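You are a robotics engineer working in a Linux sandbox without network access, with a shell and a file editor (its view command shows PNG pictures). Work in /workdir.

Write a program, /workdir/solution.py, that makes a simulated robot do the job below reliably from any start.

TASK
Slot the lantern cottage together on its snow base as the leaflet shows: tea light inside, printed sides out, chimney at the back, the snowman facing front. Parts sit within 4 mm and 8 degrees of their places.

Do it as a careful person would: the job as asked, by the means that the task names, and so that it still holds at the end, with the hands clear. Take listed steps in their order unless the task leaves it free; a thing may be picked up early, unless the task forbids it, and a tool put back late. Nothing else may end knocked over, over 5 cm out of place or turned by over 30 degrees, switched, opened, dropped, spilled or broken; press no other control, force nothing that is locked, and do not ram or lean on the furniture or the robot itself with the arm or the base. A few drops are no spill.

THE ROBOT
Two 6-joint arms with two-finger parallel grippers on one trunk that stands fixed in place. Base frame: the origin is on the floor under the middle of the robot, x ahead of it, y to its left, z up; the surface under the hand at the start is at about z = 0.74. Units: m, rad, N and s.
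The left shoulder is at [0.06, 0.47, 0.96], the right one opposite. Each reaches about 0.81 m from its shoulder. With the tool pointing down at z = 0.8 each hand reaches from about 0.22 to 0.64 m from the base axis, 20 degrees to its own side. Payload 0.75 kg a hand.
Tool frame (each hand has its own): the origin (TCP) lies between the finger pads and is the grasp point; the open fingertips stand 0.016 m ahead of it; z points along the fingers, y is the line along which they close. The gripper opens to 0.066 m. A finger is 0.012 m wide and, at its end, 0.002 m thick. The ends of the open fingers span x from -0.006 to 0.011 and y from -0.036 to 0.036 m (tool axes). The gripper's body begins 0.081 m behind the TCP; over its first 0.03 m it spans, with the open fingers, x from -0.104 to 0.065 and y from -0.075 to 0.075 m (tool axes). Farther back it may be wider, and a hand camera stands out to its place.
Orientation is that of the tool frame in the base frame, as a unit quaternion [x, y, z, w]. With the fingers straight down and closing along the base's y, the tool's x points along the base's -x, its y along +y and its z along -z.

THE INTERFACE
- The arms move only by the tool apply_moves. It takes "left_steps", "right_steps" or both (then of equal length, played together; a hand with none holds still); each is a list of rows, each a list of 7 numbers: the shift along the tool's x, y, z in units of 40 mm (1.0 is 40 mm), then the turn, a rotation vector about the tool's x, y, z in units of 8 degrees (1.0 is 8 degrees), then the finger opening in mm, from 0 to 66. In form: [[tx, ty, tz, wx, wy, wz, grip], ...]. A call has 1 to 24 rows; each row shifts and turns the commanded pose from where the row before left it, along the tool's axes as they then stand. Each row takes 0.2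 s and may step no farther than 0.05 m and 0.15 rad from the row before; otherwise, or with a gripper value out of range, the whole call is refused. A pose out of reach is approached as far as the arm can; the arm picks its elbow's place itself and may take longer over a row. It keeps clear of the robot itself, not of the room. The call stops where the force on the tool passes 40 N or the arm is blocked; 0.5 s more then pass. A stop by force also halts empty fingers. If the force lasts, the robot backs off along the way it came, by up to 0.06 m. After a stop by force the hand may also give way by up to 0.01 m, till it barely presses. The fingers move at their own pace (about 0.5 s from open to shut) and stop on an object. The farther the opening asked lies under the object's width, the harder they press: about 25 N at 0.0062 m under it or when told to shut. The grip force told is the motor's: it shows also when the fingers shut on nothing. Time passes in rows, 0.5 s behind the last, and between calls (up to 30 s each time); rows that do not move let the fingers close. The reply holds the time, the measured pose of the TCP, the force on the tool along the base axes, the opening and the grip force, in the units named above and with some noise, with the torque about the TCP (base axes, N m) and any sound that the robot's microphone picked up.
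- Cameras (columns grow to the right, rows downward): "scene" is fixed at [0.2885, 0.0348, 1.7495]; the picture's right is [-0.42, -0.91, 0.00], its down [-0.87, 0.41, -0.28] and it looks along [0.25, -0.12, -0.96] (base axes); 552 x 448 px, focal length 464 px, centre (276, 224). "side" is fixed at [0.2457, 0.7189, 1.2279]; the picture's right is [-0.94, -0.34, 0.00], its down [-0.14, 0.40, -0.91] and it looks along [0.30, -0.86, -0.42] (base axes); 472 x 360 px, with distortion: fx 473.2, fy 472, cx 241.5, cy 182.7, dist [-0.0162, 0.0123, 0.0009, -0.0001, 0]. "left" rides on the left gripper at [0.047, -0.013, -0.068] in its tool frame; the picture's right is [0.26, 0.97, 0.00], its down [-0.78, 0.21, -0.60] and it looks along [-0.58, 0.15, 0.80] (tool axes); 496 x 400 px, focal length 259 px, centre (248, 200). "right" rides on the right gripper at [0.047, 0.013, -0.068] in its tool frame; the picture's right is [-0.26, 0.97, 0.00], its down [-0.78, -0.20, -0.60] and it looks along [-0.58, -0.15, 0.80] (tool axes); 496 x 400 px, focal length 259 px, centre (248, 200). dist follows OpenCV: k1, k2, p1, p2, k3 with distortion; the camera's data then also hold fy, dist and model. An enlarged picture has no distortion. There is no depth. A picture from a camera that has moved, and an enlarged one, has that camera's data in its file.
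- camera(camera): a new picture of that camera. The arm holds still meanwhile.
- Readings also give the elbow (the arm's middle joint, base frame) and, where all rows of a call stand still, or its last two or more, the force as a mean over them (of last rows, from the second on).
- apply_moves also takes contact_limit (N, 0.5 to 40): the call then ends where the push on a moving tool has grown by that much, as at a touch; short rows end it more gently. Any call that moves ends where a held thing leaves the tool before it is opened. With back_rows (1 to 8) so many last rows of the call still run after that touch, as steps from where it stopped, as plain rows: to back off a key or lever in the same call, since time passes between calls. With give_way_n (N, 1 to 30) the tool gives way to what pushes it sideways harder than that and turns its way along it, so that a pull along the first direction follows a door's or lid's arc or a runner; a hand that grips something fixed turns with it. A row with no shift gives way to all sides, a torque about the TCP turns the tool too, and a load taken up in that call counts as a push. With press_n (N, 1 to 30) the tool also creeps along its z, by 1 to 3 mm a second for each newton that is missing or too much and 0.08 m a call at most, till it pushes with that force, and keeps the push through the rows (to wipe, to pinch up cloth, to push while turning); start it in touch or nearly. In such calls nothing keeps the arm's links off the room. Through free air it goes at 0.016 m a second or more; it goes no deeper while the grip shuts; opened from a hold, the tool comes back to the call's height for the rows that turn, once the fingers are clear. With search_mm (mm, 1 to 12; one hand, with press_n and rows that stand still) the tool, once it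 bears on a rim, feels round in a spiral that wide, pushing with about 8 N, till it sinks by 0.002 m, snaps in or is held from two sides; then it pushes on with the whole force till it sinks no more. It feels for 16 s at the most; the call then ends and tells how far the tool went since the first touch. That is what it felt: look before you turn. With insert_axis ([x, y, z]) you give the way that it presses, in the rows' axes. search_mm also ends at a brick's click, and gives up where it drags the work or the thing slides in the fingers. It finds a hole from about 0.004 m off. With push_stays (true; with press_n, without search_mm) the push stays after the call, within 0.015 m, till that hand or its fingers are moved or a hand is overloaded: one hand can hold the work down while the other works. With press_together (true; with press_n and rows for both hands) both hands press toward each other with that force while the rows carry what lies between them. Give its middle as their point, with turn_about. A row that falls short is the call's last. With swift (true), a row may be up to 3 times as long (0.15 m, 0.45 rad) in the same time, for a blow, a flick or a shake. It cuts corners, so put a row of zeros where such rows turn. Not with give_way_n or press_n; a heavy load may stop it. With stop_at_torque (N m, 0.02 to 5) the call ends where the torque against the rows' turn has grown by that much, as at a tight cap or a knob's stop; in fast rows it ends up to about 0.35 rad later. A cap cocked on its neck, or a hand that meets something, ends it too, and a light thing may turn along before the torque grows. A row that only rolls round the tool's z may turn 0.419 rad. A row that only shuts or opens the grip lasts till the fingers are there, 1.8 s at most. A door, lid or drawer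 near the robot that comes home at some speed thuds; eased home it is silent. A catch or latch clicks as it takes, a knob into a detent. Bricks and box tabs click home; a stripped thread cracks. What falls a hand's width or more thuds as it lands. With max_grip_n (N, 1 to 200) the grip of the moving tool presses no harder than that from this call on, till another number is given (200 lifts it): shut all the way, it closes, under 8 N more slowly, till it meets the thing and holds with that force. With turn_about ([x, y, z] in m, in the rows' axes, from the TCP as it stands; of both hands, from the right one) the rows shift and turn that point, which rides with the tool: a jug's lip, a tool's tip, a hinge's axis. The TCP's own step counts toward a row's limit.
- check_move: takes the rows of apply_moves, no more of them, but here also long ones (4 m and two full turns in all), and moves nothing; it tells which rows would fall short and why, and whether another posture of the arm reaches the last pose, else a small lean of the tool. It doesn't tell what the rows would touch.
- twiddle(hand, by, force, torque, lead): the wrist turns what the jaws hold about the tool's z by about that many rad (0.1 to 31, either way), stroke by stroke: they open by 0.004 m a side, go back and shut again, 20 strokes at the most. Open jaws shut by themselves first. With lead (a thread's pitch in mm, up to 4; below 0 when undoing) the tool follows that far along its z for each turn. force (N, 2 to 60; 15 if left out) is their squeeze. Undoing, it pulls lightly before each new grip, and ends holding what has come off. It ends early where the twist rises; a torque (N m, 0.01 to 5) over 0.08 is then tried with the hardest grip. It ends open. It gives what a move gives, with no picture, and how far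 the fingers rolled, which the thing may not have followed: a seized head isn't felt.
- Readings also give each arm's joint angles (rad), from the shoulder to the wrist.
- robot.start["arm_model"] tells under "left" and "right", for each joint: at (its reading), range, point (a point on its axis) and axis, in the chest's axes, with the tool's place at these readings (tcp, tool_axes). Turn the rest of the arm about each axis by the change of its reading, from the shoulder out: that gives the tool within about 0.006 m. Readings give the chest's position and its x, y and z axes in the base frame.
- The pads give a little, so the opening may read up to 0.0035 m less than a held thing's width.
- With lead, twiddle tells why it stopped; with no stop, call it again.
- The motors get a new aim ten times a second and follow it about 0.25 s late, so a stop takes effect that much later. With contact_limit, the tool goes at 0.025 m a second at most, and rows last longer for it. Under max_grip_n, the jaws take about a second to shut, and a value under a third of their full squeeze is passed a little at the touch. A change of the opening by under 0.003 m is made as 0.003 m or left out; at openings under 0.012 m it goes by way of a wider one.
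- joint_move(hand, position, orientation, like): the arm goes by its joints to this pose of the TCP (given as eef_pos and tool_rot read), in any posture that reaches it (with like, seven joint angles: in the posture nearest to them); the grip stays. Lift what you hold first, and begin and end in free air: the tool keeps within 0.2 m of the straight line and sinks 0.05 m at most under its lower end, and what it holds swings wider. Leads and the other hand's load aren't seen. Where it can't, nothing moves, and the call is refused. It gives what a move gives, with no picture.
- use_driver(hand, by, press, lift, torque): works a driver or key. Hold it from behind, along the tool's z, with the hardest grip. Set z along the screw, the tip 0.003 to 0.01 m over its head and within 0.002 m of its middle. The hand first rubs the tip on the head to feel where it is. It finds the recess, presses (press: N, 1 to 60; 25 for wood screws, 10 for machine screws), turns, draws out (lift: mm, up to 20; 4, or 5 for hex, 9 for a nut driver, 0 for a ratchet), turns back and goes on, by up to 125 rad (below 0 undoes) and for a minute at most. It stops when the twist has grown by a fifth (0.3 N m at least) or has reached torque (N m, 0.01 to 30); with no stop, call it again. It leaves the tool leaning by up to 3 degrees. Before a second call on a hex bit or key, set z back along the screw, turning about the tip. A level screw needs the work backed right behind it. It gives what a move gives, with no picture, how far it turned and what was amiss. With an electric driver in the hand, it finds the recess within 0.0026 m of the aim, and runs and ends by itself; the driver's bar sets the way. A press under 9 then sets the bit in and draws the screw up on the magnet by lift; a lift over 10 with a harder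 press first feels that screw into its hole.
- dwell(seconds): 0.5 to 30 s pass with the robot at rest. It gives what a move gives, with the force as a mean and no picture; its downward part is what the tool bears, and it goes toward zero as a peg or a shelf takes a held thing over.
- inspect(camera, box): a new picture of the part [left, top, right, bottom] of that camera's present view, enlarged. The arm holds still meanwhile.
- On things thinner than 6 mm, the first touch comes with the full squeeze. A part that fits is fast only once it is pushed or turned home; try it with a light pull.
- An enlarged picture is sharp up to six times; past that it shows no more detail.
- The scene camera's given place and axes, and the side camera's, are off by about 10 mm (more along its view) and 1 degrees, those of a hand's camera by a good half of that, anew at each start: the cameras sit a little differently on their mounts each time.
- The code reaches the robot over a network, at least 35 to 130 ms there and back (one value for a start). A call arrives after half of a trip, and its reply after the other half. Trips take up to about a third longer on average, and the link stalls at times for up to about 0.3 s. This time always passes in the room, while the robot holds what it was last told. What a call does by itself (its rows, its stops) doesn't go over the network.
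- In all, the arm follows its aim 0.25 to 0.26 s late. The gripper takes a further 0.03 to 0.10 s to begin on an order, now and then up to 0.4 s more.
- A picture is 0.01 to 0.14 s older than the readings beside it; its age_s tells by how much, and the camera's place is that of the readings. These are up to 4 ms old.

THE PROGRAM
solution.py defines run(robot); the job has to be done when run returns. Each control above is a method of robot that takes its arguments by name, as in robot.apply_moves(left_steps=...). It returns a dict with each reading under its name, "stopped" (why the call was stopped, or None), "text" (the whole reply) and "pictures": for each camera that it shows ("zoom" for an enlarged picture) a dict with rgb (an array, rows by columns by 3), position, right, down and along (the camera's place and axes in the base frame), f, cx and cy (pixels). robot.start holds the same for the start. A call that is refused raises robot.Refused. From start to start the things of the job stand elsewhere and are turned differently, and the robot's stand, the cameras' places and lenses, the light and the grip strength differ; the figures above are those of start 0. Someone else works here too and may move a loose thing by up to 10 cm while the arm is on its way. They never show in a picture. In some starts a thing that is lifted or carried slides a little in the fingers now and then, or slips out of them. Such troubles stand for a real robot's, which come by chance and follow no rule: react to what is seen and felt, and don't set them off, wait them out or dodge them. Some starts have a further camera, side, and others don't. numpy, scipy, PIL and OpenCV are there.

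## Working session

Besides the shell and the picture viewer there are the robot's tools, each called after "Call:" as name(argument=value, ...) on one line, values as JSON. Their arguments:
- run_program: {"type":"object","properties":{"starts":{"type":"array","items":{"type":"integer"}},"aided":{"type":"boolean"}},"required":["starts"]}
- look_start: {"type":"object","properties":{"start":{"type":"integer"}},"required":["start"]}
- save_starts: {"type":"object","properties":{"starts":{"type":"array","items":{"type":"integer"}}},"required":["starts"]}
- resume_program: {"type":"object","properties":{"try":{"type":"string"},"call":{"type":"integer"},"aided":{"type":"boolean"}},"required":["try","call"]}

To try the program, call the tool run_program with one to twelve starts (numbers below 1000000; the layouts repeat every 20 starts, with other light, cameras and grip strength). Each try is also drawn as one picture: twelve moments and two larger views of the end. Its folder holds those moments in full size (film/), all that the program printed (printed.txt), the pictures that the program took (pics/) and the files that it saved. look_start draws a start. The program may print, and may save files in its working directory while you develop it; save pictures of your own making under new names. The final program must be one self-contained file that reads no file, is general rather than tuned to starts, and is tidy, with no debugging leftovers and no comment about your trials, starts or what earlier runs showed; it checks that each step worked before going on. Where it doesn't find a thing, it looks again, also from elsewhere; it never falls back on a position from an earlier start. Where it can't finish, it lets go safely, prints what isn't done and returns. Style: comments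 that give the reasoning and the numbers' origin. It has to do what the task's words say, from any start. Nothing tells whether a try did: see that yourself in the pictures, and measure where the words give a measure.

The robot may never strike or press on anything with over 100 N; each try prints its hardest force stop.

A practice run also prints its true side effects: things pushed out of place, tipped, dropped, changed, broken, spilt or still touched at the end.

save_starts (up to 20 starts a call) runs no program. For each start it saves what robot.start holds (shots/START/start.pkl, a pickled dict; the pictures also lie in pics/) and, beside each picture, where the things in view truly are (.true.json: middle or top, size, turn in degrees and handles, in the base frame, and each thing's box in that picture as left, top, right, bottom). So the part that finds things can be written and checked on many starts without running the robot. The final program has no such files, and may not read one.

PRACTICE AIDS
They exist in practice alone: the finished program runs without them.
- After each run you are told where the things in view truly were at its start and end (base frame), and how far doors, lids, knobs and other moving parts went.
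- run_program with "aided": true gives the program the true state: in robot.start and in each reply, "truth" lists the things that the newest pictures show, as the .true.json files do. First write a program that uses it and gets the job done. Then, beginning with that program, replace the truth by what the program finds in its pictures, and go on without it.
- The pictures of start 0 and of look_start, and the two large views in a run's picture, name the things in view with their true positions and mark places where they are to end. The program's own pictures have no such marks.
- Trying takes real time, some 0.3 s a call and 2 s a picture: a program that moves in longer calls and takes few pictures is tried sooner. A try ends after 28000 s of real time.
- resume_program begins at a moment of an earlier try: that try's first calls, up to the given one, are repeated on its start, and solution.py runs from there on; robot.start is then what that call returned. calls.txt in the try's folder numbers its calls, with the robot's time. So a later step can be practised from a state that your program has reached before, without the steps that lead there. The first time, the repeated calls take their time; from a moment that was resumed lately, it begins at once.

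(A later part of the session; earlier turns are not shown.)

```bash
cd /workdir && cat dev/p1_geom.py dev/p2_shape.py dev/p3_model.py
```

```text
import cv2
import numpy as np
from scipy.spatial import cKDTree
from scipy.spatial.transform import Rotation

# ---------------------------------------------------------------------------------------------
# Poses. Lengths are in mm throughout; metres appear only where the robot is read.
# ---------------------------------------------------------------------------------------------

X_AXIS, Y_AXIS, Z_AXIS = np.eye(3)
DEG = np.pi / 180


def unit(v):
    v = np.asarray(v, float)
    return v / np.linalg.norm(v)


def frame(rot=np.eye(3), at=(0, 0, 0)):
    pose = np.eye(4)
    pose[:3, :3], pose[:3, 3] = rot, at
    return pose


def shift(x=0.0, y=0.0, z=0.0):
    return frame(at=(x, y, z))


def turn(axis, degrees):
    return frame(Rotation.from_rotvec(unit(axis) * degrees * DEG).as_matrix())


def inverse(pose):
    return frame(pose[:3, :3].T, -pose[:3, :3].T @ pose[:3, 3])


def apply(pose, points):
    return np.asarray(points, float) @ pose[:3, :3].T + pose[:3, 3]


def to_pose(six):
    """A pose from a shift (mm) and a rotation vector (degrees)."""
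    return frame(Rotation.from_rotvec(np.asarray(six[3:], float) * DEG).as_matrix(), six[:3])


def to_six(pose):
    return np.r_[pose[:3, 3], Rotation.from_matrix(pose[:3, :3]).as_rotvec() / DEG]


def squared_up(pose):
    """The nearest pose whose axes are exactly at right angles; readings come rounded."""
    u, _, vt = np.linalg.svd(pose[:3, :3])
    return frame(u @ vt, pose[:3, 3])


def heading(v):
    return np.arctan2(v[1], v[0]) / DEG


def wrap(degrees, period=360):
    return (degrees + period / 2) % period - period / 2


# ---------------------------------------------------------------------------------------------
# Solids made of flat coloured faces.
# ---------------------------------------------------------------------------------------------

class Shape:
    """Faces are loops that run anticlockwise as seen from outside; further loops are holes."""

    def __init__(self):
        self.loops, self.colours, self.normals, self.offsets = [], [], [], []
        self._edges = self._points = None

    def face(self, loop, colour, holes=()):
        loop = np.asarray(loop, float)
        normal = np.cross(loop, np.roll(loop, -1, 0)).sum(0)
        if np.linalg.norm(normal) > 1e-6:
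            self.loops.append([loop] + [np.asarray(h, float) for h in holes])
            self.colours.append(colour)
            self.normals.append(unit(normal))
            self.offsets.append(unit(normal) @ loop.mean(0))
        return self

    def band(self, low, high, colour):
        """The faces between two loops with equally many corners."""
        for i in range(len(low)):
            self.face([low[i - 1], low[i], high[i], high[i - 1]], colour)
        return self

    def prism(self, low, high, colour, top=None, bottom=None, holes=()):
        self.band(low, high, colour).face(high, top or colour, holes)
        return self.face(low[::-1], bottom or colour)

    def add(self, other, pose=np.eye(4)):
        for loops, colour in zip(other.loops, other.colours):
            self.face(apply(pose, loops[0]), colour, [apply(pose, h) for h in loops[1:]])
        return self

    def edges(self):
        """Every edge once, as an array of end point pairs."""
        if self._edges is None:
            found = {}
            for loop in (loop for loops in self.loops for loop in loops):
                for a, b in zip(loop, np.roll(loop, 1, 0)):
                    found[tuple(sorted([tuple(a.round(2)), tuple(b.round(2))]))] = (a, b)
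            self._edges = np.array(list(found.values()))
        return self._edges

    def points(self, pitch=6):
        """Points all over the surface, to measure distances with."""
        if self._points is None:
            found = []
            for loop in (loops[0] for loops in self.loops):
                middle = loop.mean(0)
                for a, b in zip(loop - middle, np.roll(loop, 1, 0) - middle):
                    along, out = (np.linspace(0, 1, int(d / pitch) + 2) for d in np.linalg.norm([b - a, a], axis=1))
                    found.append((middle + out[:, None, None] * (a + along[:, None] * (b - a))).reshape(-1, 3))
            found = np.concatenate(found)
            self._points = found[np.unique(np.rint(found / (0.7 * pitch)), axis=0, return_index=True)[1]]
        return self._points


def rect(dx, dy, z, x=0.0, y=0.0):
    return np.array([[x + i * dx / 2, y + j * dy / 2, z] for i, j in ((-1, -1), (1, -1), (1, 1), (-1, 1))])


def circle(radius, z, x=0.0, y=0.0, corners=24):
    a = np.arange(corners) * 2 * np.pi / corners
    return np.c_[x + radius * np.cos(a), y + radius * np.sin(a), np.full(corners, z)]


def block(dx, dy, z0, z1, colour, x=0.0, y=0.0, **more):
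    return Shape().prism(rect(dx, dy, z0, x, y), rect(dx, dy, z1, x, y), colour, **more)


def sink_slot(shape, dx, dy, top, floor, rim, inside, x=0.0, y=0.0):
    """Adds the faces of a slot with a 1 mm chamfer and returns its mouth."""
    mouth, throat, foot = rect(dx + 2, dy + 2, top, x, y), rect(dx, dy, top - 1, x, y), rect(dx, dy, floor, x, y)
    shape.band(mouth, throat, rim).band(throat, foot, inside).face(foot, inside)
    return mouth


# ---------------------------------------------------------------------------------------------
# The kit. Sizes and colours are measured from close pictures, places follow the leaflet's plan.
# The board's frame has its origin on the board's top under the middle of the snow base; x runs
# to the back and y to the left. Where the board and the loose things lie is found by looking.
# ---------------------------------------------------------------------------------------------

WHITE, BLUE, GOLD, TAN = (210, 210, 212), (70, 98, 140), (200, 158, 58), (172, 140, 98)
WOOD, DARK, BLACK, SHADE = (185, 152, 105), (85, 85, 88), (36, 36, 36), (90, 70, 48)
RED, GREEN, TEAL, BROWN = (158, 28, 42), (24, 76, 44), (52, 146, 136), (150, 96, 48)
CREAM, FLAME, STAR, CLAY, BRICK = (225, 222, 210), (215, 150, 50), (190, 160, 40), (160, 105, 88), (150, 70, 55)

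TABLE_Z, RACK_TOP, BASE_TOP = -10.0, 13.0, 14.0
BOARD_LOW, BOARD_HIGH = np.array([-160.0, -340.0]), np.array([120.0, 340.0])
TAB, SLOT_WIDTH, SLOT_PLAY = 9.0, 3.6, 0.7  # a tab's height; a slot's width and its extra length
RING_X, SOCKET_X, SOCKET_TOP, PEG = 25.0, 24.0, 60.0, 9.5
CHIMNEY_RACK = (-125.0, -70.0)

# For each plate: its rack (x, y) and the width of what stands in the rack's slot.
RACKS = {"door gable": (80, 180, 56), "back gable": (80, 285, 44), "right wall": (0, 190, 36),
         "left wall": (0, 285, 36), "tall fir foot": (80, -185, 20), "short fir foot": (0, -185, 20),
         "tall fir top": (80, -280, 54), "short fir top": (0, -280, 46), "snowman": (-90, -280, 16),
         "fence": (-90, -190, 40)}

# The base's slots (x, y) and the turn that brings the print, which faces front in the rack, outside.
SLOTS = {"door gable": (-6.5, 0, 0), "back gable": (56.5, 0, 180), "right wall": (25, -40.5, 90),
         "left wall": (25, 40.5, -90), "tall fir foot": (25, 88, 0), "short fir foot": (15, -88, 0),
         "snowman": (-52, -55, 0), "fence": (-55, 60, 0)}

# Half of each plate's outline (y, z) from its shoulder up. A fir's foot has its slit at the top,
# and its top has it at the bottom.
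GABLE, WALL = [(42, 0), (42, 61), (0, 96)], [(29, 0), (29, 60)]
OUTLINES = {
    "door gable": GABLE, "back gable": GABLE, "right wall": WALL, "left wall": WALL,
    "tall fir foot": [(27, 0), (27, 9.5), (17.3, 31), (21.6, 31), (11.4, 55), (2.8, 55), (1.8, 54), (1.8, 28)],
    "short fir foot": [(23, 0), (23, 7), (14.5, 24.4), (18.4, 24.4), (9.8, 43), (2.8, 43), (1.8, 42), (1.8, 21.6)],
    "tall fir top": [(1.8, 29.5), (1.8, 1), (2.8, 0), (27, 0), (27, 10.3), (17.3, 32), (21.6, 32), (10.8, 57.4),
                     (14.6, 57.4), (3.2, 78.8)],
    "short fir top": [(1.8, 23.5), (1.8, 1), (2.8, 0), (23, 0), (23, 8.7), (14.9, 25.4), (18.4, 25.4), (9.4, 45.4),
                      (12.6, 45.4), (3.2, 58.8)],
    "snowman": [(11.2, 0), (11.2, 1), (13.9, 4.8), (15.1, 10.9), (13.8, 17.2), (7.8, 24.2), (10.1, 30.9),
                (9.4, 35.3), (7.6, 37.5), (7.6, 49)],
    "fence": [(32, 0), (32, 27), (28, 31), (24, 27), (24, 22), (18, 22), (18, 27), (14, 31), (10, 27), (10, 22),
              (4, 22), (4, 27), (0, 31)]}
STAR_OUTLINE = [(9.1, 0), (6.5, 7.1), (10.1, 12.2), (3.8, 13.1), (0, 18.2)]


def slab(half, x0, x1, rim, front=None, back=None):
    """A mirrored outline (y, z), drawn out along x."""
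    outline = np.array(list(half) + [(-y, z) for y, z in half[::-1] if y], float)
    low, high = (np.c_[np.full(len(outline), x), outline] for x in (x0, x1))
    return Shape().prism(low, high, rim, top=back, bottom=front)


def plate_shape(name):
    """A 3 mm plate. Its origin is the middle of its shoulder, and its print faces -x."""
    outline, tab = OUTLINES[name], RACKS[name][2] / 2
    colour = GREEN if "tall" in name else TEAL if "short" in name else {"snowman": WHITE, "fence": BROWN}.get(name, RED)
    if name in SLOTS:
        return slab([(tab, -TAB), (tab, 0)] + outline, -1.5, 1.5, colour, back=colour if "fir" in name else TAN)
    star = slab(STAR_OUTLINE, -1.5, 1.5, colour, STAR, STAR)
    return slab(outline, -1.5, 1.5, colour).add(star, shift(z=outline[-1][1]))


def holder(size, hole, z0, z1, floor, colour, x, y):
    """A block with a chamfered hole."""
    shape = Shape()
    mouth = sink_slot(shape, *hole, z1, floor, colour, SHADE, x, y)
    return shape.prism(rect(*size, z0, x, y), rect(*size, z1, x, y), colour, holes=[mouth])


def board_shape():
    shape = block(*(BOARD_HIGH - BOARD_LOW), TABLE_Z, 0, BLUE, *(BOARD_HIGH + BOARD_LOW) / 2)
    for i, j in ((-1, -1), (-1, 1), (1, -1), (1, 1)):  # the corner blocks that hold the base
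        shape.add(block(4.2, 22.4, 0, 8.2, TAN, i * 78.1, j * 116))
        shape.add(block(18.2, 4.2, 0, 8.2, TAN, i * 66.9, j * 125.1))
    for x, y, width in RACKS.values():
        shape.add(holder((15.6, width + 13.7), (SLOT_WIDTH, width + SLOT_PLAY), 0, RACK_TOP, 3, TAN, x, y))
    return shape.add(holder((19.8, 19.8), (11.8, 11.8), 0, RACK_TOP, 3, TAN, *CHIMNEY_RACK))


def base_shape():
    shape, mouths = Shape(), []
    for name, (x, y, yaw) in SLOTS.items():
        size = (SLOT_WIDTH, RACKS[name][2] + SLOT_PLAY)[::-1 if yaw % 180 else 1]
        mouths.append(sink_slot(shape, *size, BASE_TOP, BASE_TOP - 10, (185, 185, 188), DARK, x, y))
    shape.prism(rect(150, 244, 0), rect(150, 244, BASE_TOP), WHITE, holes=mouths)
    ring = [circle(r, BASE_TOP + z, RING_X) for r, z in ((22.4, 0), (22.4, 4.5), (19.5, 4.5), (19, 4), (19, 0))]
    for outer, inner in zip(ring, ring[1:]):
        shape.band(outer, inner, GOLD)
    return shape


def roof_shape():
    """Its origin lies midway between the eaves, and its ridge runs along x, to the chimney's socket."""
    shape = slab([(0, 41.9), (50, 0), (50, 4.2), (0, 45.8)], -40, 40, WHITE)
    shape.add(block(49, 3, 43, 59.7, GOLD, -11.5))
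    return shape.add(holder((19.8, 19.8), (11.8, 11.8), 34, SOCKET_TOP, SOCKET_TOP - 11, CLAY, SOCKET_X, 0))


def tea_light_shape():
    shape = Shape().prism(circle(18, 0), circle(18, 17), CREAM)
    flame = [circle(r, z, corners=8) for r, z in ((2.5, 17), (4.7, 22), (3.5, 28), (0.5, 34))]
    for low, high in zip(flame, flame[1:]):
        shape.band(low, high, FLAME)
    return shape


def chimney_shape():
    """Its origin is where the peg leaves the body."""
    return block(16, 16, 0, 29 - PEG, BRICK, top=WHITE).add(block(11, 11, -PEG, 0, TAN))


# The gripper, in the tool's frame. A finger is given by its sections: z, the range of x, how far
# its inner face recedes on the -x side, and its thickness.
FINGERTIP = 16.0
FINGER = [(16, -5, 5, 0, 1.6), (-14, -15.8, 10.6, 3, 15.4), (-30, -21, 15, 4.5, 23), (-40, -25, 21, 5.5, 26),
          (-62, -32, 21, 7.7, 26)]


def finger_shape(sign, sections):
    loops = [np.array([[x0, sign * y, z], [x1, sign * y / 6, z], [x1, sign * t, z], [x0, sign * t, z]])[::sign]
             for z, x0, x1, y, t in sections]
    shape = Shape().face(loops[0], BLACK).face(loops[-1][::-1], BLACK)
    for high, low in zip(loops, loops[1:]):
        shape.band(low, high, BLACK)
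    return shape


def wrist_shape():
    """The finger rail, the housing on one side of it and the camera on the other."""
    shape = block(60, 150, -125, -81, BLACK, -5).add(block(104, 64, -140, -81, BLACK, -52))
    return shape.add(block(40, 64, -110, -56, BLACK, 45))
```

```bash
cd /workdir && cat dev/p4_vision.py dev/p5_link.py
```

```text
# ---------------------------------------------------------------------------------------------
# Seeing: the models are drawn into a picture's view, their edges are sought along their normals,
# and the poses of cameras and parts are fitted to what is found.
# ---------------------------------------------------------------------------------------------

class Node:
    """A pose relative to a parent (None: the board), and perhaps a shape that rides with it."""

    def __init__(self, pose=np.eye(4), parent=None, shape=None, name="", sharp=True):
        self.pose, self.parent, self.shape, self.name = pose.copy(), parent, shape, name
        self.sharp = sharp  # False: it hides what lies behind it, but its edges aren't used

    def world(self):
        return self.pose if self.parent is None else self.parent.world() @ self.pose

    def attach(self, parent):
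        self.pose = self.world() if parent is None else inverse(parent.world()) @ self.world()
        self.parent = parent

    def rides_on(self, node):
        return self is node or (self.parent is not None and self.parent.rides_on(node))


def features(rgb):
    """Brightness and two colour axes from the logs of the channels. Differences of these don't
    depend on exposure or colour cast. Brightness counts less, as shadows change it most."""
    r, g, b = np.moveaxis(np.log(np.asarray(rgb, np.float32) + 14), -1, 0)
    return np.stack([(r + g + b) * 0.25, (r - b) * 0.7, (r + b - 2 * g) * 0.5], -1).astype(np.float32)


def sample(image, uv):
    uv = np.asarray(uv, np.float32)
    flat = uv.reshape(-1, 2)
    count = len(flat)
    flat = np.pad(flat, ((0, -count % 1000), (0, 0))).reshape(-1, 1000, 2)  # remap limits each side
    got = cv2.remap(image, flat, None, cv2.INTER_LINEAR, borderMode=cv2.BORDER_REPLICATE)
    return got.reshape(-1, 3)[:count].reshape(*uv.shape[:-1], 3)


def edge_score(step, expected):
    """From 0 to 1: how well a measured step of the features agrees with the expected one."""
    size = np.linalg.norm(expected, axis=-1)
    along = (step * expected).sum(-1) / size
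    across = np.sqrt(np.maximum((step * step).sum(-1) - along * along, 0))
    return np.clip((along - 0.7 * across) / (0.55 * size), 0, 1)


class Picture:
    NEAR = 8.0

    def __init__(self, data, camera):
        self.rgb, self.camera = np.asarray(data["rgb"])[..., :3], camera
        self.f = float(data["f"])
        self.centre = np.array([data["cx"], data["cy"]]) - 0.5  # to the index of the pixel's middle
        self.size = np.array(self.rgb.shape[1::-1])
        self._smoothed = {}

    def smoothed(self, sigma):
        if sigma not in self._smoothed:
            self._smoothed[sigma] = cv2.GaussianBlur(self.rgb.astype(np.float32), (0, 0), sigma)
        return self._smoothed[sigma]

    def pixel(self, points):
        """Pixels of points that are given in the camera's frame."""
        return points[..., :2] / points[..., 2:] * self.f + self.centre

    def project(self, points):
        return self.pixel(apply(inverse(self.camera.world()), points))

    def inside(self, uv, margin=0):
        return ((uv >= margin) & (uv <= self.size - 1 - margin)).all(-1)

    def clipped(self, loop):
        """The part of a loop that lies in front of the camera."""
        if loop[:, 2].min() >= self.NEAR:
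            return loop
        out = []
        for a, b in zip(np.roll(loop, 1, 0), loop):
            if (a[2] < self.NEAR) != (b[2] < self.NEAR):
                out.append(a + (b - a) * (self.NEAR - a[2]) / (b[2] - a[2]))
            if b[2] >= self.NEAR:
                out.append(b)
        return np.array(out).reshape(-1, 3)

    def sees(self, points):
        """False if these camera-frame points all lie beyond one border of the view."""
        low, high = -self.centre / self.f, (self.size - self.centre) / self.f
        xy, z = points[:, :2], points[:, 2:]
        return not ((xy < low * z).all(0).any() or (xy > high * z).all(0).any())

    def draw(self, bodies):
        """Which face each pixel shows, and for each face its body, plane and features."""
        width, height = self.size
        ids, nearness = np.zeros((height, width), np.int32), np.zeros((height, width), np.float32)
        rays_u = ((np.arange(width) - self.centre[0]) / self.f).astype(np.float32)
        rays_v = ((np.arange(height) - self.centre[1]) / self.f).astype(np.float32)
        owners, planes, colours = [-1], [[0, 0, 0, -1e9]], [WOOD]
        to_camera = inverse(self.camera.world())
        for index, body in enumerate(bodies):
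            world = body.world()
            pose, shape = to_camera @ world, body.shape
            if not self.sees(apply(pose, shape.edges().reshape(-1, 3))):
                continue
            normals = np.array(shape.normals) @ pose[:3, :3].T
            offsets = np.array(shape.offsets) + normals @ pose[:3, 3]
            light = 0.64 + 0.36 * np.maximum(np.array(shape.normals) @ world[2, :3], 0)  # from above
            for k in np.flatnonzero(offsets < -0.01):
                loops = [self.clipped(apply(pose, loop)) for loop in shape.loops[k]]
                if len(loops[0]) < 3:
                    continue
                loops = [self.pixel(loop) for loop in loops if len(loop) > 2]
                u0, v0 = np.maximum(np.floor(loops[0].min(0)), 0).astype(int)
                u1, v1 = np.minimum(np.ceil(loops[0].max(0)) + 1, self.size).astype(int)
                if u0 >= u1 or v0 >= v1:
                    continue
                mask = np.zeros((v1 - v0, u1 - u0), np.uint8)
                cv2.fillPoly(mask, [np.rint((loop - (u0, v0)) * 8).astype(np.int32) for loop in loops], 1, shift=3)
                a, b, c = (normals[k] / offsets[k]).astype(np.float32)
                near = a * rays_u[u0:u1] + b * rays_v[v0:v1, None] + c
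                shown = (mask > 0) & (near > nearness[v0:v1, u0:u1])
                nearness[v0:v1, u0:u1][shown] = near[shown]
                ids[v0:v1, u0:u1][shown] = len(owners)
                owners.append(index)
                planes.append([*normals[k], offsets[k]])
                colours.append(np.array(shape.colours[k]) * light[k])
        return ids, np.array(owners), np.array(planes, float), np.array(colours, float)

    def spread_over(self, ends, pose, spacing):
        """Places on the edges, evenly spaced in the picture and clear of its border, and their ways."""
        seen = apply(pose, ends)
        low, high = (4 - self.centre) / self.f, (self.size - 5 - self.centre) / self.f
        room = np.concatenate([seen[..., :2] - low * seen[..., 2:], high * seen[..., 2:] - seen[..., :2],
                               seen[..., 2:] - 2 * self.NEAR], -1)
        a, b = room[:, 0], room[:, 1]
        cut = a / np.where(a == b, 1e-9, a - b)
        first, last = np.where(a < 0, cut, 0).max(1), np.where(b < 0, cut, 1).min(1)
        keep = (first < last) & ~((a < 0) & (b < 0)).any(1)
        way = (ends[:, 1] - ends[:, 0])[keep]
        ends = ends[keep, :1] + way[:, None] * np.c_[first, last][keep, :, None]
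        seen = apply(pose, ends)
        span = np.linalg.norm(np.diff(self.pixel(seen), axis=1)[:, 0], axis=1)
        counts = np.rint(span / spacing + 0.2).astype(int)
        which = np.repeat(np.arange(len(ends)), counts)
        part = (np.arange(len(which)) - np.repeat(np.cumsum(counts) - counts, counts) + 0.5) / counts[which]
        near, far = seen[which, 0, 2], seen[which, 1, 2]
        part = (part * near / (part * near + (1 - part) * far))[:, None]
        way = way / np.linalg.norm(way, axis=1)[:, None]
        return ends[which, 0] * (1 - part) + ends[which, 1] * part, way[which]

    def marks(self, bodies, spacing=7):
        """Points on the visible edges: their body, their place and way on it, the expected step."""
        ids, owners, planes, colours = self.draw(bodies)
        looks = features(colours)
        to_camera = inverse(self.camera.world())
        out = []
        for index, body in enumerate(bodies):
            if not body.sharp or index not in owners:
                continue
            pose = to_camera @ body.world()
            place, way = self.spread_over(body.shape.edges(), pose, spacing)
            points, uv, normal = self.trace(pose, place, way)
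            sides = [ids[tuple(np.rint(uv + s * normal).astype(int).T[::-1])] for s in (-1.8, 1.8)]
            gaps = [(planes[s, :3] * points).sum(1) - planes[s, 3] for s in sides]
            # Visible: in front of what is drawn on both sides, and on a face of its own on one.
            keep = (gaps[0] > -0.05) & (gaps[1] > -0.05)
            keep &= np.any([(owners[s] == index) & (g < 0.05) for s, g in zip(sides, gaps)], 0)
            step = looks[sides[1]] - looks[sides[0]]
            keep &= np.linalg.norm(step, axis=1) > 0.33  # weaker steps are lost in the shading
            out.append((body, place[keep], way[keep], step[keep]))
        return [mark for mark in out if len(mark[1])]

    def trace(self, pose, place, way):
        points = apply(pose, place)
        uv = self.pixel(points)
        along = self.pixel(points + 0.01 * way @ pose[:3, :3].T) - uv
        along /= np.linalg.norm(along, axis=1)[:, None] + 1e-12
        return points, uv, along[:, ::-1] * (-1, 1)

    def traced(self, body, place, way):
        return self.trace(inverse(self.camera.world()) @ body.world(), place, way)

    def seek(self, uv, normal, step, reach):
        """The offset along each normal to the best fitting edge within reach, and its score."""
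        line = np.arange(-reach - 3, reach + 4)
        colours = sample(self.smoothed(0.8), uv[:, None] + line[:, None] * normal[:, None])
        profile = features(colours)
        score = edge_score(profile[:, 4:] - profile[:, :-4], step[:, None])
        slope = np.linalg.norm(colours[:, 3:-1] - colours[:, 1:-3], axis=-1)  # logs would shift its peak
        before, here, after = slope[:, :-2], slope[:, 1:-1], slope[:, 2:]
        offsets = line[3:-3]
        score = score[:, 1:-1] * ((here >= before) & (here > after))
        score *= self.inside(uv[:, None] + offsets[:, None] * normal[:, None], 2)
        best = np.argmax(score * np.exp(-0.7 * (offsets / reach) ** 2), axis=1)
        rows = np.arange(len(uv))
        before, here, after = before[rows, best], here[rows, best], after[rows, best]
        fine = 0.5 * (after - before) / np.maximum(2 * here - before - after, 1e-6)
        return offsets[best] + np.clip(fine, -0.5, 0.5), score[rows, best]

    def agreement(self, uv, normal, step, offsets, sigma):
        """The mean edge score of the marks when they are moved by each of the offsets."""
        image, at = features(self.smoothed(sigma)), uv + offsets[:, None]
        gap = (1.3 * sigma + 0.7) * normal
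        score = edge_score(sample(image, at + gap) - sample(image, at - gap), step)
        return (score * self.inside(at, 2)).mean(1)

    def best_shift(self, marks, reach, rolls=(0,)):
        """The shift (px) and the turn about the picture's centre that suit the marks best."""
        traced = [self.traced(*mark[:3]) for mark in marks]
        uv, normal = (np.concatenate([t[i] for t in traced]) for i in (1, 2))
        step = np.concatenate([mark[3] for mark in marks])
        uv, normal, step = (a[::len(a) // 260 + 1] for a in (uv, normal, step))
        pitch = max(2, int(round(reach / 16)))
        line = np.arange(-(reach // pitch), reach // pitch + 1) * pitch
        offsets = np.stack(np.meshgrid(line, line), -1).reshape(-1, 2)
        liking = 1 - 0.1 * (np.linalg.norm(offsets, axis=1) / reach) ** 2
        results = []
        for roll in rolls:
            rot = turn(Z_AXIS, roll)[:2, :2]
            scores = liking * self.agreement((uv - self.centre) @ rot.T + self.centre, normal @ rot.T,
                                             step, offsets, 0.7 * pitch)
            results.append((scores.max(), roll, *offsets[scores.argmax()]))
        _, roll, du, dv = max(results)
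        return np.array([du, dv]), roll, uv.mean(0)

    def aim_camera(self, bodies, reach, rolls=(0,)):
        """A coarse search: turns the camera so that the fixed edges fall on those in the picture."""
        marks = [m for m in self.marks(bodies) if not m[0].rides_on(self.camera)]
        if marks:
            move, roll, middle = self.best_shift(marks, reach, rolls)
            rolled = turn(Z_AXIS, roll)
            old = unit(apply(rolled, [*(middle - self.centre), self.f]))
            new = unit([*(old[:2] / old[2] * self.f + move), self.f])
            swing = frame(Rotation.from_rotvec(np.cross(old, new)).as_matrix())
            self.camera.pose = self.camera.pose @ inverse(swing @ rolled)


class Fit:
    """Fits the poses of some nodes to the edges in some pictures.

    free maps each node to its uncertainty before the fit: six sigmas (mm, degrees) along and about
    its own axes, or a covariance. reaches are the distances (px) over which edges are sought, one
    for each round. prior gives the expected poses where they differ from the starting ones.
    """

    def __init__(self, pictures, bodies, free, reaches=(10, 5, 3), prior=None):
        self.free = list(free)
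        expected = [(prior or {}).get(node, node.pose).copy() for node in self.free]
        spreads = [np.asarray(s, float) for s in free.values()]
        stiffness = [np.linalg.inv(s if s.ndim == 2 else np.diag(s ** 2)) for s in spreads]
        for reach in reaches:
            self.matches = []
            for picture in pictures:
                for body, place, way, step in picture.marks(bodies):
                    _, uv, normal = picture.traced(body, place, way)
                    offset, score = picture.seek(uv, normal, step, reach)
                    self.matches.append((picture, body, place, way, uv + offset[:, None] * normal, score))
            for width in np.geomspace(1.5 * reach, max(0.5 * reach, 1.6), 5):
                self.improve(expected, stiffness, width)

    def misses(self, picture, body, place, way, found):
        points, uv, normal = picture.traced(body, place, way)
        return points, normal, ((found - uv) * normal).sum(1)

    def improve(self, expected, stiffness, width):
        """One Gauss-Newton step with Tukey's weights, which drop misses beyond width (px)."""
        size = 6 * len(self.free)
        matrix, pull = np.zeros((size, size)), np.zeros(size)
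        for k, node in enumerate(self.free):
            own = slice(6 * k, 6 * k + 6)
            matrix[own, own] += stiffness[k]
            pull[own] += stiffness[k] @ to_six(inverse(node.pose) @ expected[k])
        for picture, body, place, way, found, score in self.matches:
            points, normal, miss = self.misses(picture, body, place, way, found)
            depth = points[:, 2:]
            slope = picture.f / depth * np.c_[normal, -(normal * points[:, :2] / depth).sum(1)]
            rows = np.zeros((len(miss), size))
            for k, node in enumerate(self.free):
                sign = int(body.rides_on(node)) - int(picture.camera.rides_on(node))
                if sign:
                    to_node = inverse(node.world()) @ picture.camera.world()
                    push = slope @ to_node[:3, :3].T
                    rows[:, 6 * k:6 * k + 6] = sign * np.c_[push, np.cross(apply(to_node, points), push) * DEG]
            # Neighbouring marks err alike, so each counts as good to 1.5 px only.
            weight = score * np.maximum(1 - (miss / width) ** 2, 0) ** 2 / 1.5 ** 2
            matrix += rows.T @ (rows * weight[:, None])
            pull += rows.T @ (weight * miss)
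        self.covariance = np.linalg.inv(matrix)
        for node, change in zip(self.free, (self.covariance @ pull).reshape(-1, 6)):
            node.pose = node.pose @ to_pose(change)

    def spread(self, node):
        k = 6 * self.free.index(node)
        return self.covariance[k:k + 6, k:k + 6]

    def support(self, bodies=None, picture=None):
        """The share of the expected edge marks that were found in place, and their number."""
        hits = total = 0
        for match in self.matches:
            if (bodies is None or match[1] in bodies) and picture in (None, match[0]):
                hits += int(((np.abs(self.misses(*match[:5])[2]) < 1.5) & (match[5] > 0.25)).sum())
                total += len(match[5])
        return hits / max(total, 1), hits


# ---------------------------------------------------------------------------------------------
# An arm's kinematics, from the robot's own model. Joint angles are in degrees.
# ---------------------------------------------------------------------------------------------

def gap_between(start, end):
    """The shift and the turn from one pose to another, in the axes that both are given in."""
    return np.r_[end[:3, 3] - start[:3, 3], to_six(end @ inverse(start))[3:]]


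def moved_by(pose, gap):
    return frame(to_pose(gap)[:3, :3] @ pose[:3, :3], pose[:3, 3] + gap[:3])


class Linkage:
    def __init__(self, model, chest):
        self.used = [i for i, axis in enumerate(model["axis"]) if any(axis)]
        self.zero = np.array(model["at"])[self.used] / DEG
        self.limits = np.array(model["range"])[self.used] / DEG
        self.points = apply(chest, 1000 * np.array(model["point"])[self.used])
        self.axes = np.array([unit(model["axis"][i]) for i in self.used]) @ chest[:3, :3].T
        self.tool = squared_up(chest @ frame(np.array(model["tool_axes"]).T, 1000 * np.array(model["tcp"])))
        self.shoulder = self.points[1]

    def forward(self, joints):
        """The tool's pose, and how it shifts and turns for a degree of each joint."""
        turns = Rotation.from_rotvec(self.axes * (joints - self.zero)[:, None] * DEG).as_matrix()
        chain, axes, points = np.eye(4), [], []
        for axis, point, rot in zip(self.axes, self.points, turns):
            axes.append(chain[:3, :3] @ axis)
            points.append(apply(chain, point))
            chain = chain @ frame(rot, point - rot @ point)
        tool = chain @ self.tool
        return tool, np.c_[np.cross(axes, tool[:3, 3] - np.array(points)) * DEG, axes].T

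    def solve(self, pose, joints):
        """The joint angles near the given ones that reach the pose, or None."""
        for _ in range(40):
            tool, slopes = self.forward(joints)
            gap = gap_between(tool, pose)
            if np.abs(gap).max() < 0.005:
                return joints
            step = np.linalg.solve(slopes.T @ slopes + 1e-3 * np.eye(6), slopes.T @ gap)
            joints = joints + step * min(1, 20 / np.abs(step).max())
        return None
```

```bash
cd /workdir && cat dev/p6_arm.py
```

```text
# ---------------------------------------------------------------------------------------------
# Where the hands truly are. The readings are off by some millimetres and degrees, smoothly with
# the posture, so a Kalman filter learns an error for each joint along with the board's pose.
# ---------------------------------------------------------------------------------------------

def adjoint(pose):
    """Carries a small shift and turn from a pose's own axes into those it is given in."""
    rot, out = pose[:3, :3], np.zeros((6, 6))
    out[:3, :3] = out[3:, 3:] = rot
    out[:3, 3:] = np.cross(pose[:3, 3], rot.T).T * DEG
    return out


class Reckoner:
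    """The state: the board's pose, then for each arm six joint errors and the tool's offset."""

    def __init__(self, board):
        self.board = board
        self.errors, self.offsets = [np.zeros(6), np.zeros(6)], [np.eye(4), np.eye(4)]
        self.seen_at = [None, None]
        self.cov = np.diag(np.square([15, 15, 8, 0.4, 0.4, 2] + [1, 1, 1.5, 2, 2, 2, 2, 2, 2, 1, 1, 1] * 2))

    def hand_at(self, arm, joints):
        """The hand's pose on the board when the joints read so."""
        return inverse(self.board) @ arm.link.forward(joints + self.errors[arm.index])[0] @ self.offsets[arm.index]

    def joints_for(self, arm, pose, near):
        """What the joints must read for the hand to have this pose on the board, or None."""
        errors = self.errors[arm.index]
        joints = arm.link.solve(self.board @ pose @ inverse(self.offsets[arm.index]), near + errors)
        return None if joints is None else joints - errors

    def expect(self, arm):
        """How the hand's pose depends on the state, the state's spread here, and the pose's spread."""
        first, last = 6 + 12 * arm.index, self.seen_at[arm.index]
        cov = self.cov.copy()
        if last is not None:  # the errors change by about a hundredth of the joints' travel
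            drift = min(0.008 * np.linalg.norm(arm.joints - last), 0.5) * np.array([0.3, 0.5, 0.7, 1, 1, 1])
            cov[first:first + 6, first:first + 6] += np.diag(drift ** 2)
        tool, slopes = arm.link.forward(arm.joints)
        rows = np.zeros((6, len(cov)))
        rows[:, :6] = -adjoint(inverse(arm.hand.pose))
        rows[:, first:first + 6] = np.kron(np.eye(2), tool[:3, :3].T) @ slopes
        rows[:, first + 6:first + 12] = np.eye(6)
        return rows, cov, rows @ cov @ rows.T + np.diag(np.square([0.4, 0.4, 0.4, 0.1, 0.1, 0.1]))

    def learn(self, arm, expectation, change, spread):
        """Takes over what a fit found: a change of the hand's pose, and the spread that is left."""
        rows, cov, before = expectation
        gain = cov @ rows.T @ np.linalg.inv(before)
        step = (gain @ change).reshape(-1, 6)
        self.cov = cov - gain @ (before - spread) @ gain.T
        self.board = self.board @ to_pose(step[0])
        for k in (0, 1):
            self.errors[k] = self.errors[k] + step[1 + 2 * k]
            self.offsets[k] = self.offsets[k] @ to_pose(step[2 + 2 * k])
        self.seen_at[arm.index] = arm.joints.copy()

    def doubt_board(self, mm, degrees):
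        self.cov[:6, :6] += np.diag(np.square([mm, mm, 0, 0, 0, degrees]))


# ---------------------------------------------------------------------------------------------
# Moving. Friction lets each joint rest anywhere in a band around its aim, so the aim is set
# ahead by half that band in the direction in which the joint is to go.
# ---------------------------------------------------------------------------------------------

FRICTION = np.array([0.16, 0.75, 0.25, 0.12, 0.15, 0.2])  # half the band, degrees, from the readings
STRETCH = 592.0  # shoulder to wrist: 606 mm with a straight elbow, less a margin for the errors


class Trouble(Exception):
    """Something didn't work; the step may be tried afresh."""


def read_pose(readings, side):
    rot = Rotation.from_quat(readings[side + "_tool_rot"]).as_matrix()
    return frame(rot, 1000 * np.array(readings[side + "_eef_pos"]))


def camera_pose(data):
    return squared_up(frame(np.c_[data["right"], data["down"], data["along"]], 1000 * np.array(data["position"])))


def eased(rows):
    """Shares of a way, from 0 to 1, that start and end slowly: the joints then don't overshoot."""
    t = np.linspace(0, 1, rows + 1)
    return t * t * (3 - 2 * t)


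def rows_for(gap, pace):
    """How many eased rows keep a move under pace (mm a row) and under 6.5 degrees a row."""
    return max(2, int(np.ceil(1.5 * max(np.linalg.norm(gap[:3]) / pace, np.linalg.norm(gap[3:]) / 6.5))))


class Arm:
    def __init__(self, rig, side):
        start = rig.robot.start
        self.rig, self.side, self.index = rig, side, ("left", "right").index(side)
        chest = squared_up(frame(np.array(start["chest axes"]).T, 1000 * np.array(start["chest position"])))
        self.link = Linkage(start["arm_model"][side], chest)
        self.aim = read_pose(start, side)  # the commanded pose, from which the next row starts
        self.sag = np.array([0, -0.5, 0, 0, 0, 0])  # the middle of the friction band; it is learnt
        self.grip = 66.0
        self.hand = Node(name=side + " hand")
        self.camera = Node(inverse(self.aim) @ camera_pose(start["pictures"][side]), self.hand)
        self.tips = [Node(parent=self.hand, shape=finger_shape(s, FINGER[:2]), sharp=False) for s in (1, -1)]
        self.roots = [Node(parent=tip, shape=finger_shape(s, FINGER[1:]), sharp=False)
                      for s, tip in zip((1, -1), self.tips)]
        self.wrist = Node(parent=self.hand, shape=wrist_shape(), sharp=False)
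        self.update(start)

    def update(self, readings):
        self.reading = read_pose(readings, self.side)
        # The joints are told to 0.1 degrees; the tool's pose, told to 0.1 mm, refines them.
        coarse = np.array(readings[self.side + "_joint angles"])[self.link.used] / DEG
        tool, slopes = self.link.forward(coarse)
        weights = np.array([0.4, 0.4, 0.4, 0.5, 0.5, 0.5])
        self.joints = coarse + np.linalg.lstsq(np.r_[slopes * weights[:, None], np.eye(6)], np.r_[
            gap_between(tool, self.reading) * weights, np.zeros(6)], rcond=None)[0]
        self.opening = 1000 * readings[self.side + "_opening"]
        self.force = np.array(readings[self.side + "_contact_force"])
        for sign, tip in zip((1, -1), self.tips):
            tip.pose = shift(y=sign * self.opening / 2)
        self.hand.pose = self.rig.reckoner.hand_at(self, self.joints)

    def posture(self, pose):
        """The joints for a pose on the board with the elbow up and the wrist unflipped, or None."""
        world = self.rig.reckoner.board @ pose
        reach = apply(world, [0, 0, -200]) - self.link.shoulder  # to the wrist's centre
        if not 200 < np.linalg.norm(reach) < STRETCH:
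            return None
        guess = np.array([heading(reach) * self.link.axes[0, 2], 25, 75, 0, 80, 0])
        guess[5] = min(range(-150, 151, 60), key=lambda roll: np.linalg.norm(
            gap_between(self.link.forward(np.r_[guess[:5], roll])[0], world)[3:]))
        joints = self.rig.reckoner.joints_for(self, pose, guess)
        if joints is None:
            return None
        joints[5] = wrap(joints[5])
        low, high = self.link.limits.T
        return joints if joints[4] > 20 and (joints > low + 5).all() and (joints < high - 5).all() else None

    def line(self, goal, pace=20, start=None):
        """The joints along a straight way to a pose on the board."""
        path = [self.joints if start is None else start]
        begin = self.rig.reckoner.hand_at(self, path[0])
        gap = gap_between(begin, goal)
        for share in eased(rows_for(gap, pace))[1:]:
            path.append(self.rig.reckoner.joints_for(self, moved_by(begin, gap * share), path[-1]))
            if path[-1] is None:
                raise Trouble(f"the {self.side} arm can't reach")
        return path

    def swing(self, start, end, pace=30):
        """The joints along an even way between two postures."""
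        poses = [self.link.forward(start + (end - start) * s)[0] for s in np.linspace(0, 1, 9)]
        longest = np.max([np.abs(gap_between(a, b)) for a, b in zip(poses, poses[1:])], 0)
        return [start + (end - start) * s for s in eased(rows_for(8 * longest, pace))]

    def aims_along(self, path):
        """The poses to command for a path. The first only takes up the friction."""
        ways = np.diff(path, axis=0)
        self.ways = np.sign(ways) * (np.abs(ways).sum(0) > 0.03)
        leads = self.sag + FRICTION * np.r_[self.ways[:1], self.ways]
        return [self.link.forward(joints + lead)[0] for joints, lead in zip(path, leads)]

    def rows_to(self, aims):
        """The rows that lead the commanded pose through the aims."""
        rows = []
        for aim in aims:
            gap = gap_between(self.aim, aim)
            parts = int(max(np.linalg.norm(gap[:3]) / 48, np.linalg.norm(gap[3:]) / 8.3)) + 1
            for _ in range(parts):
                after = moved_by(self.aim, gap / parts)
                rows.append([*(to_six(inverse(self.aim) @ after) / [40, 40, 40, 8, 8, 8]).tolist(), self.grip])
                self.aim = after
        return rows

    def lag(self):
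        aimed = self.link.solve(self.aim, self.joints)
        return self.sag if aimed is None else aimed - self.joints

    def follow(self, path, learn=True):
        """Runs a path. In free air the joints' lag afterwards tells where their friction bands lie."""
        self.rig.play({self: self.rows_to(self.aims_along(path))})
        if learn:
            lag, ways = self.lag(), self.ways[-1]
            moved = (self.joints - path[max(len(path) - 6, 0)]) * ways > 0.15
            self.sag = np.where(moved, 0.4 * self.sag + 0.6 * (lag - FRICTION * ways), self.sag)
            self.sag = np.clip(self.sag, lag - FRICTION, lag + FRICTION)

        self.grip = float(opening)
        self.rig.play({self: self.rows_to([self.aim] * 2)})

    def nudged(self, joints, point, place):
        """The joints that bring a point of the hand to a place nearby, with three joints alone.

        Joints that stay put add no friction errors, and the wrist has the shortest levers.
        """
        joints = joints.copy()
        for _ in range(2):
            spots = [apply(self.rig.reckoner.hand_at(self, joints + step), point)
                     for step in np.r_[np.zeros((1, 6)), 0.1 * np.eye(6)]]
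            slopes = (np.array(spots[1:]) - spots[0]).T / 0.1
            for used in ([1, 3, 4], [1, 2, 3], [1, 2, 4], [0, 1, 2]):
                if np.linalg.svd(slopes[:, used])[1][-1] > 2.2:  # mm a degree
                    break
            joints[used] += np.linalg.solve(slopes[:, used], place - spots[0])
        return joints

    def settle(self, point, place, slack, tries=6):
        """Brings a point of the hand down to a place, within slack sideways.

        A stroke lands within about 0.4 mm of the last like it, so it is repeated with a trim.
        """
        target = np.array(place, float)
        for _ in range(tries):
            above = self.nudged(self.joints, point, target + 5 * Z_AXIS)
            end = self.nudged(above, point, target)
            self.follow([self.joints, above, above + 0.01 * (end - above), (above + end) / 2, end], learn=False)
            miss = place - apply(self.hand.pose, point)
            if np.abs(miss[:2]).max() < slack and abs(miss[2]) < 1.5:
                return True
            target += 0.7 * miss
        return False

    def sink(self, point, depth, aside=(0, 0)):
        """Carries on downward from the commanded pose, so that the joints keep their lag."""
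        spot, joints, aims = apply(self.hand.pose, point), self.joints, []
        lag = self.lag()
        for share in np.linspace(0, 1, int(abs(depth) / 2.6) + 2)[1:]:
            joints = self.nudged(joints, point, spot + share * np.r_[aside, -depth])
            aims.append(self.link.forward(joints + lag)[0])
        self.rig.play({self: self.rows_to(aims)})

    def relax(self):
        """Takes the push off whatever the hand holds or touches."""
        self.rig.play({self: self.rows_to([self.link.forward(self.joints + self.sag)[0]] * 2)})


class Rig:
    """The robot's calls, with the arms' state kept up to date."""

    def __init__(self, robot, board):
        self.robot, self.reckoner = robot, Reckoner(board)
        self.arms = self.left, self.right = Arm(self, "left"), Arm(self, "right")

    def note(self, reply):
        for arm in self.arms:
            arm.update(reply)
        return reply

    def play(self, rows):
        longest = max(len(own) for own in rows.values())
        steps = {arm.side + "_steps": own + [[0.0] * 6 + [arm.grip]] * (longest - len(own)) for arm, own in rows.items()}
        calls = -(-longest // 24)
        for chunk in np.array_split(np.arange(longest), calls):
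            reply = self.note(self.robot.apply_moves(**{key: own[chunk[0]:chunk[-1] + 1] for key, own in steps.items()}))
            if reply["stopped"]:
                for arm in rows:
                    arm.aim = arm.reading
                raise Trouble(f"the move was stopped: {reply['stopped']}")
```

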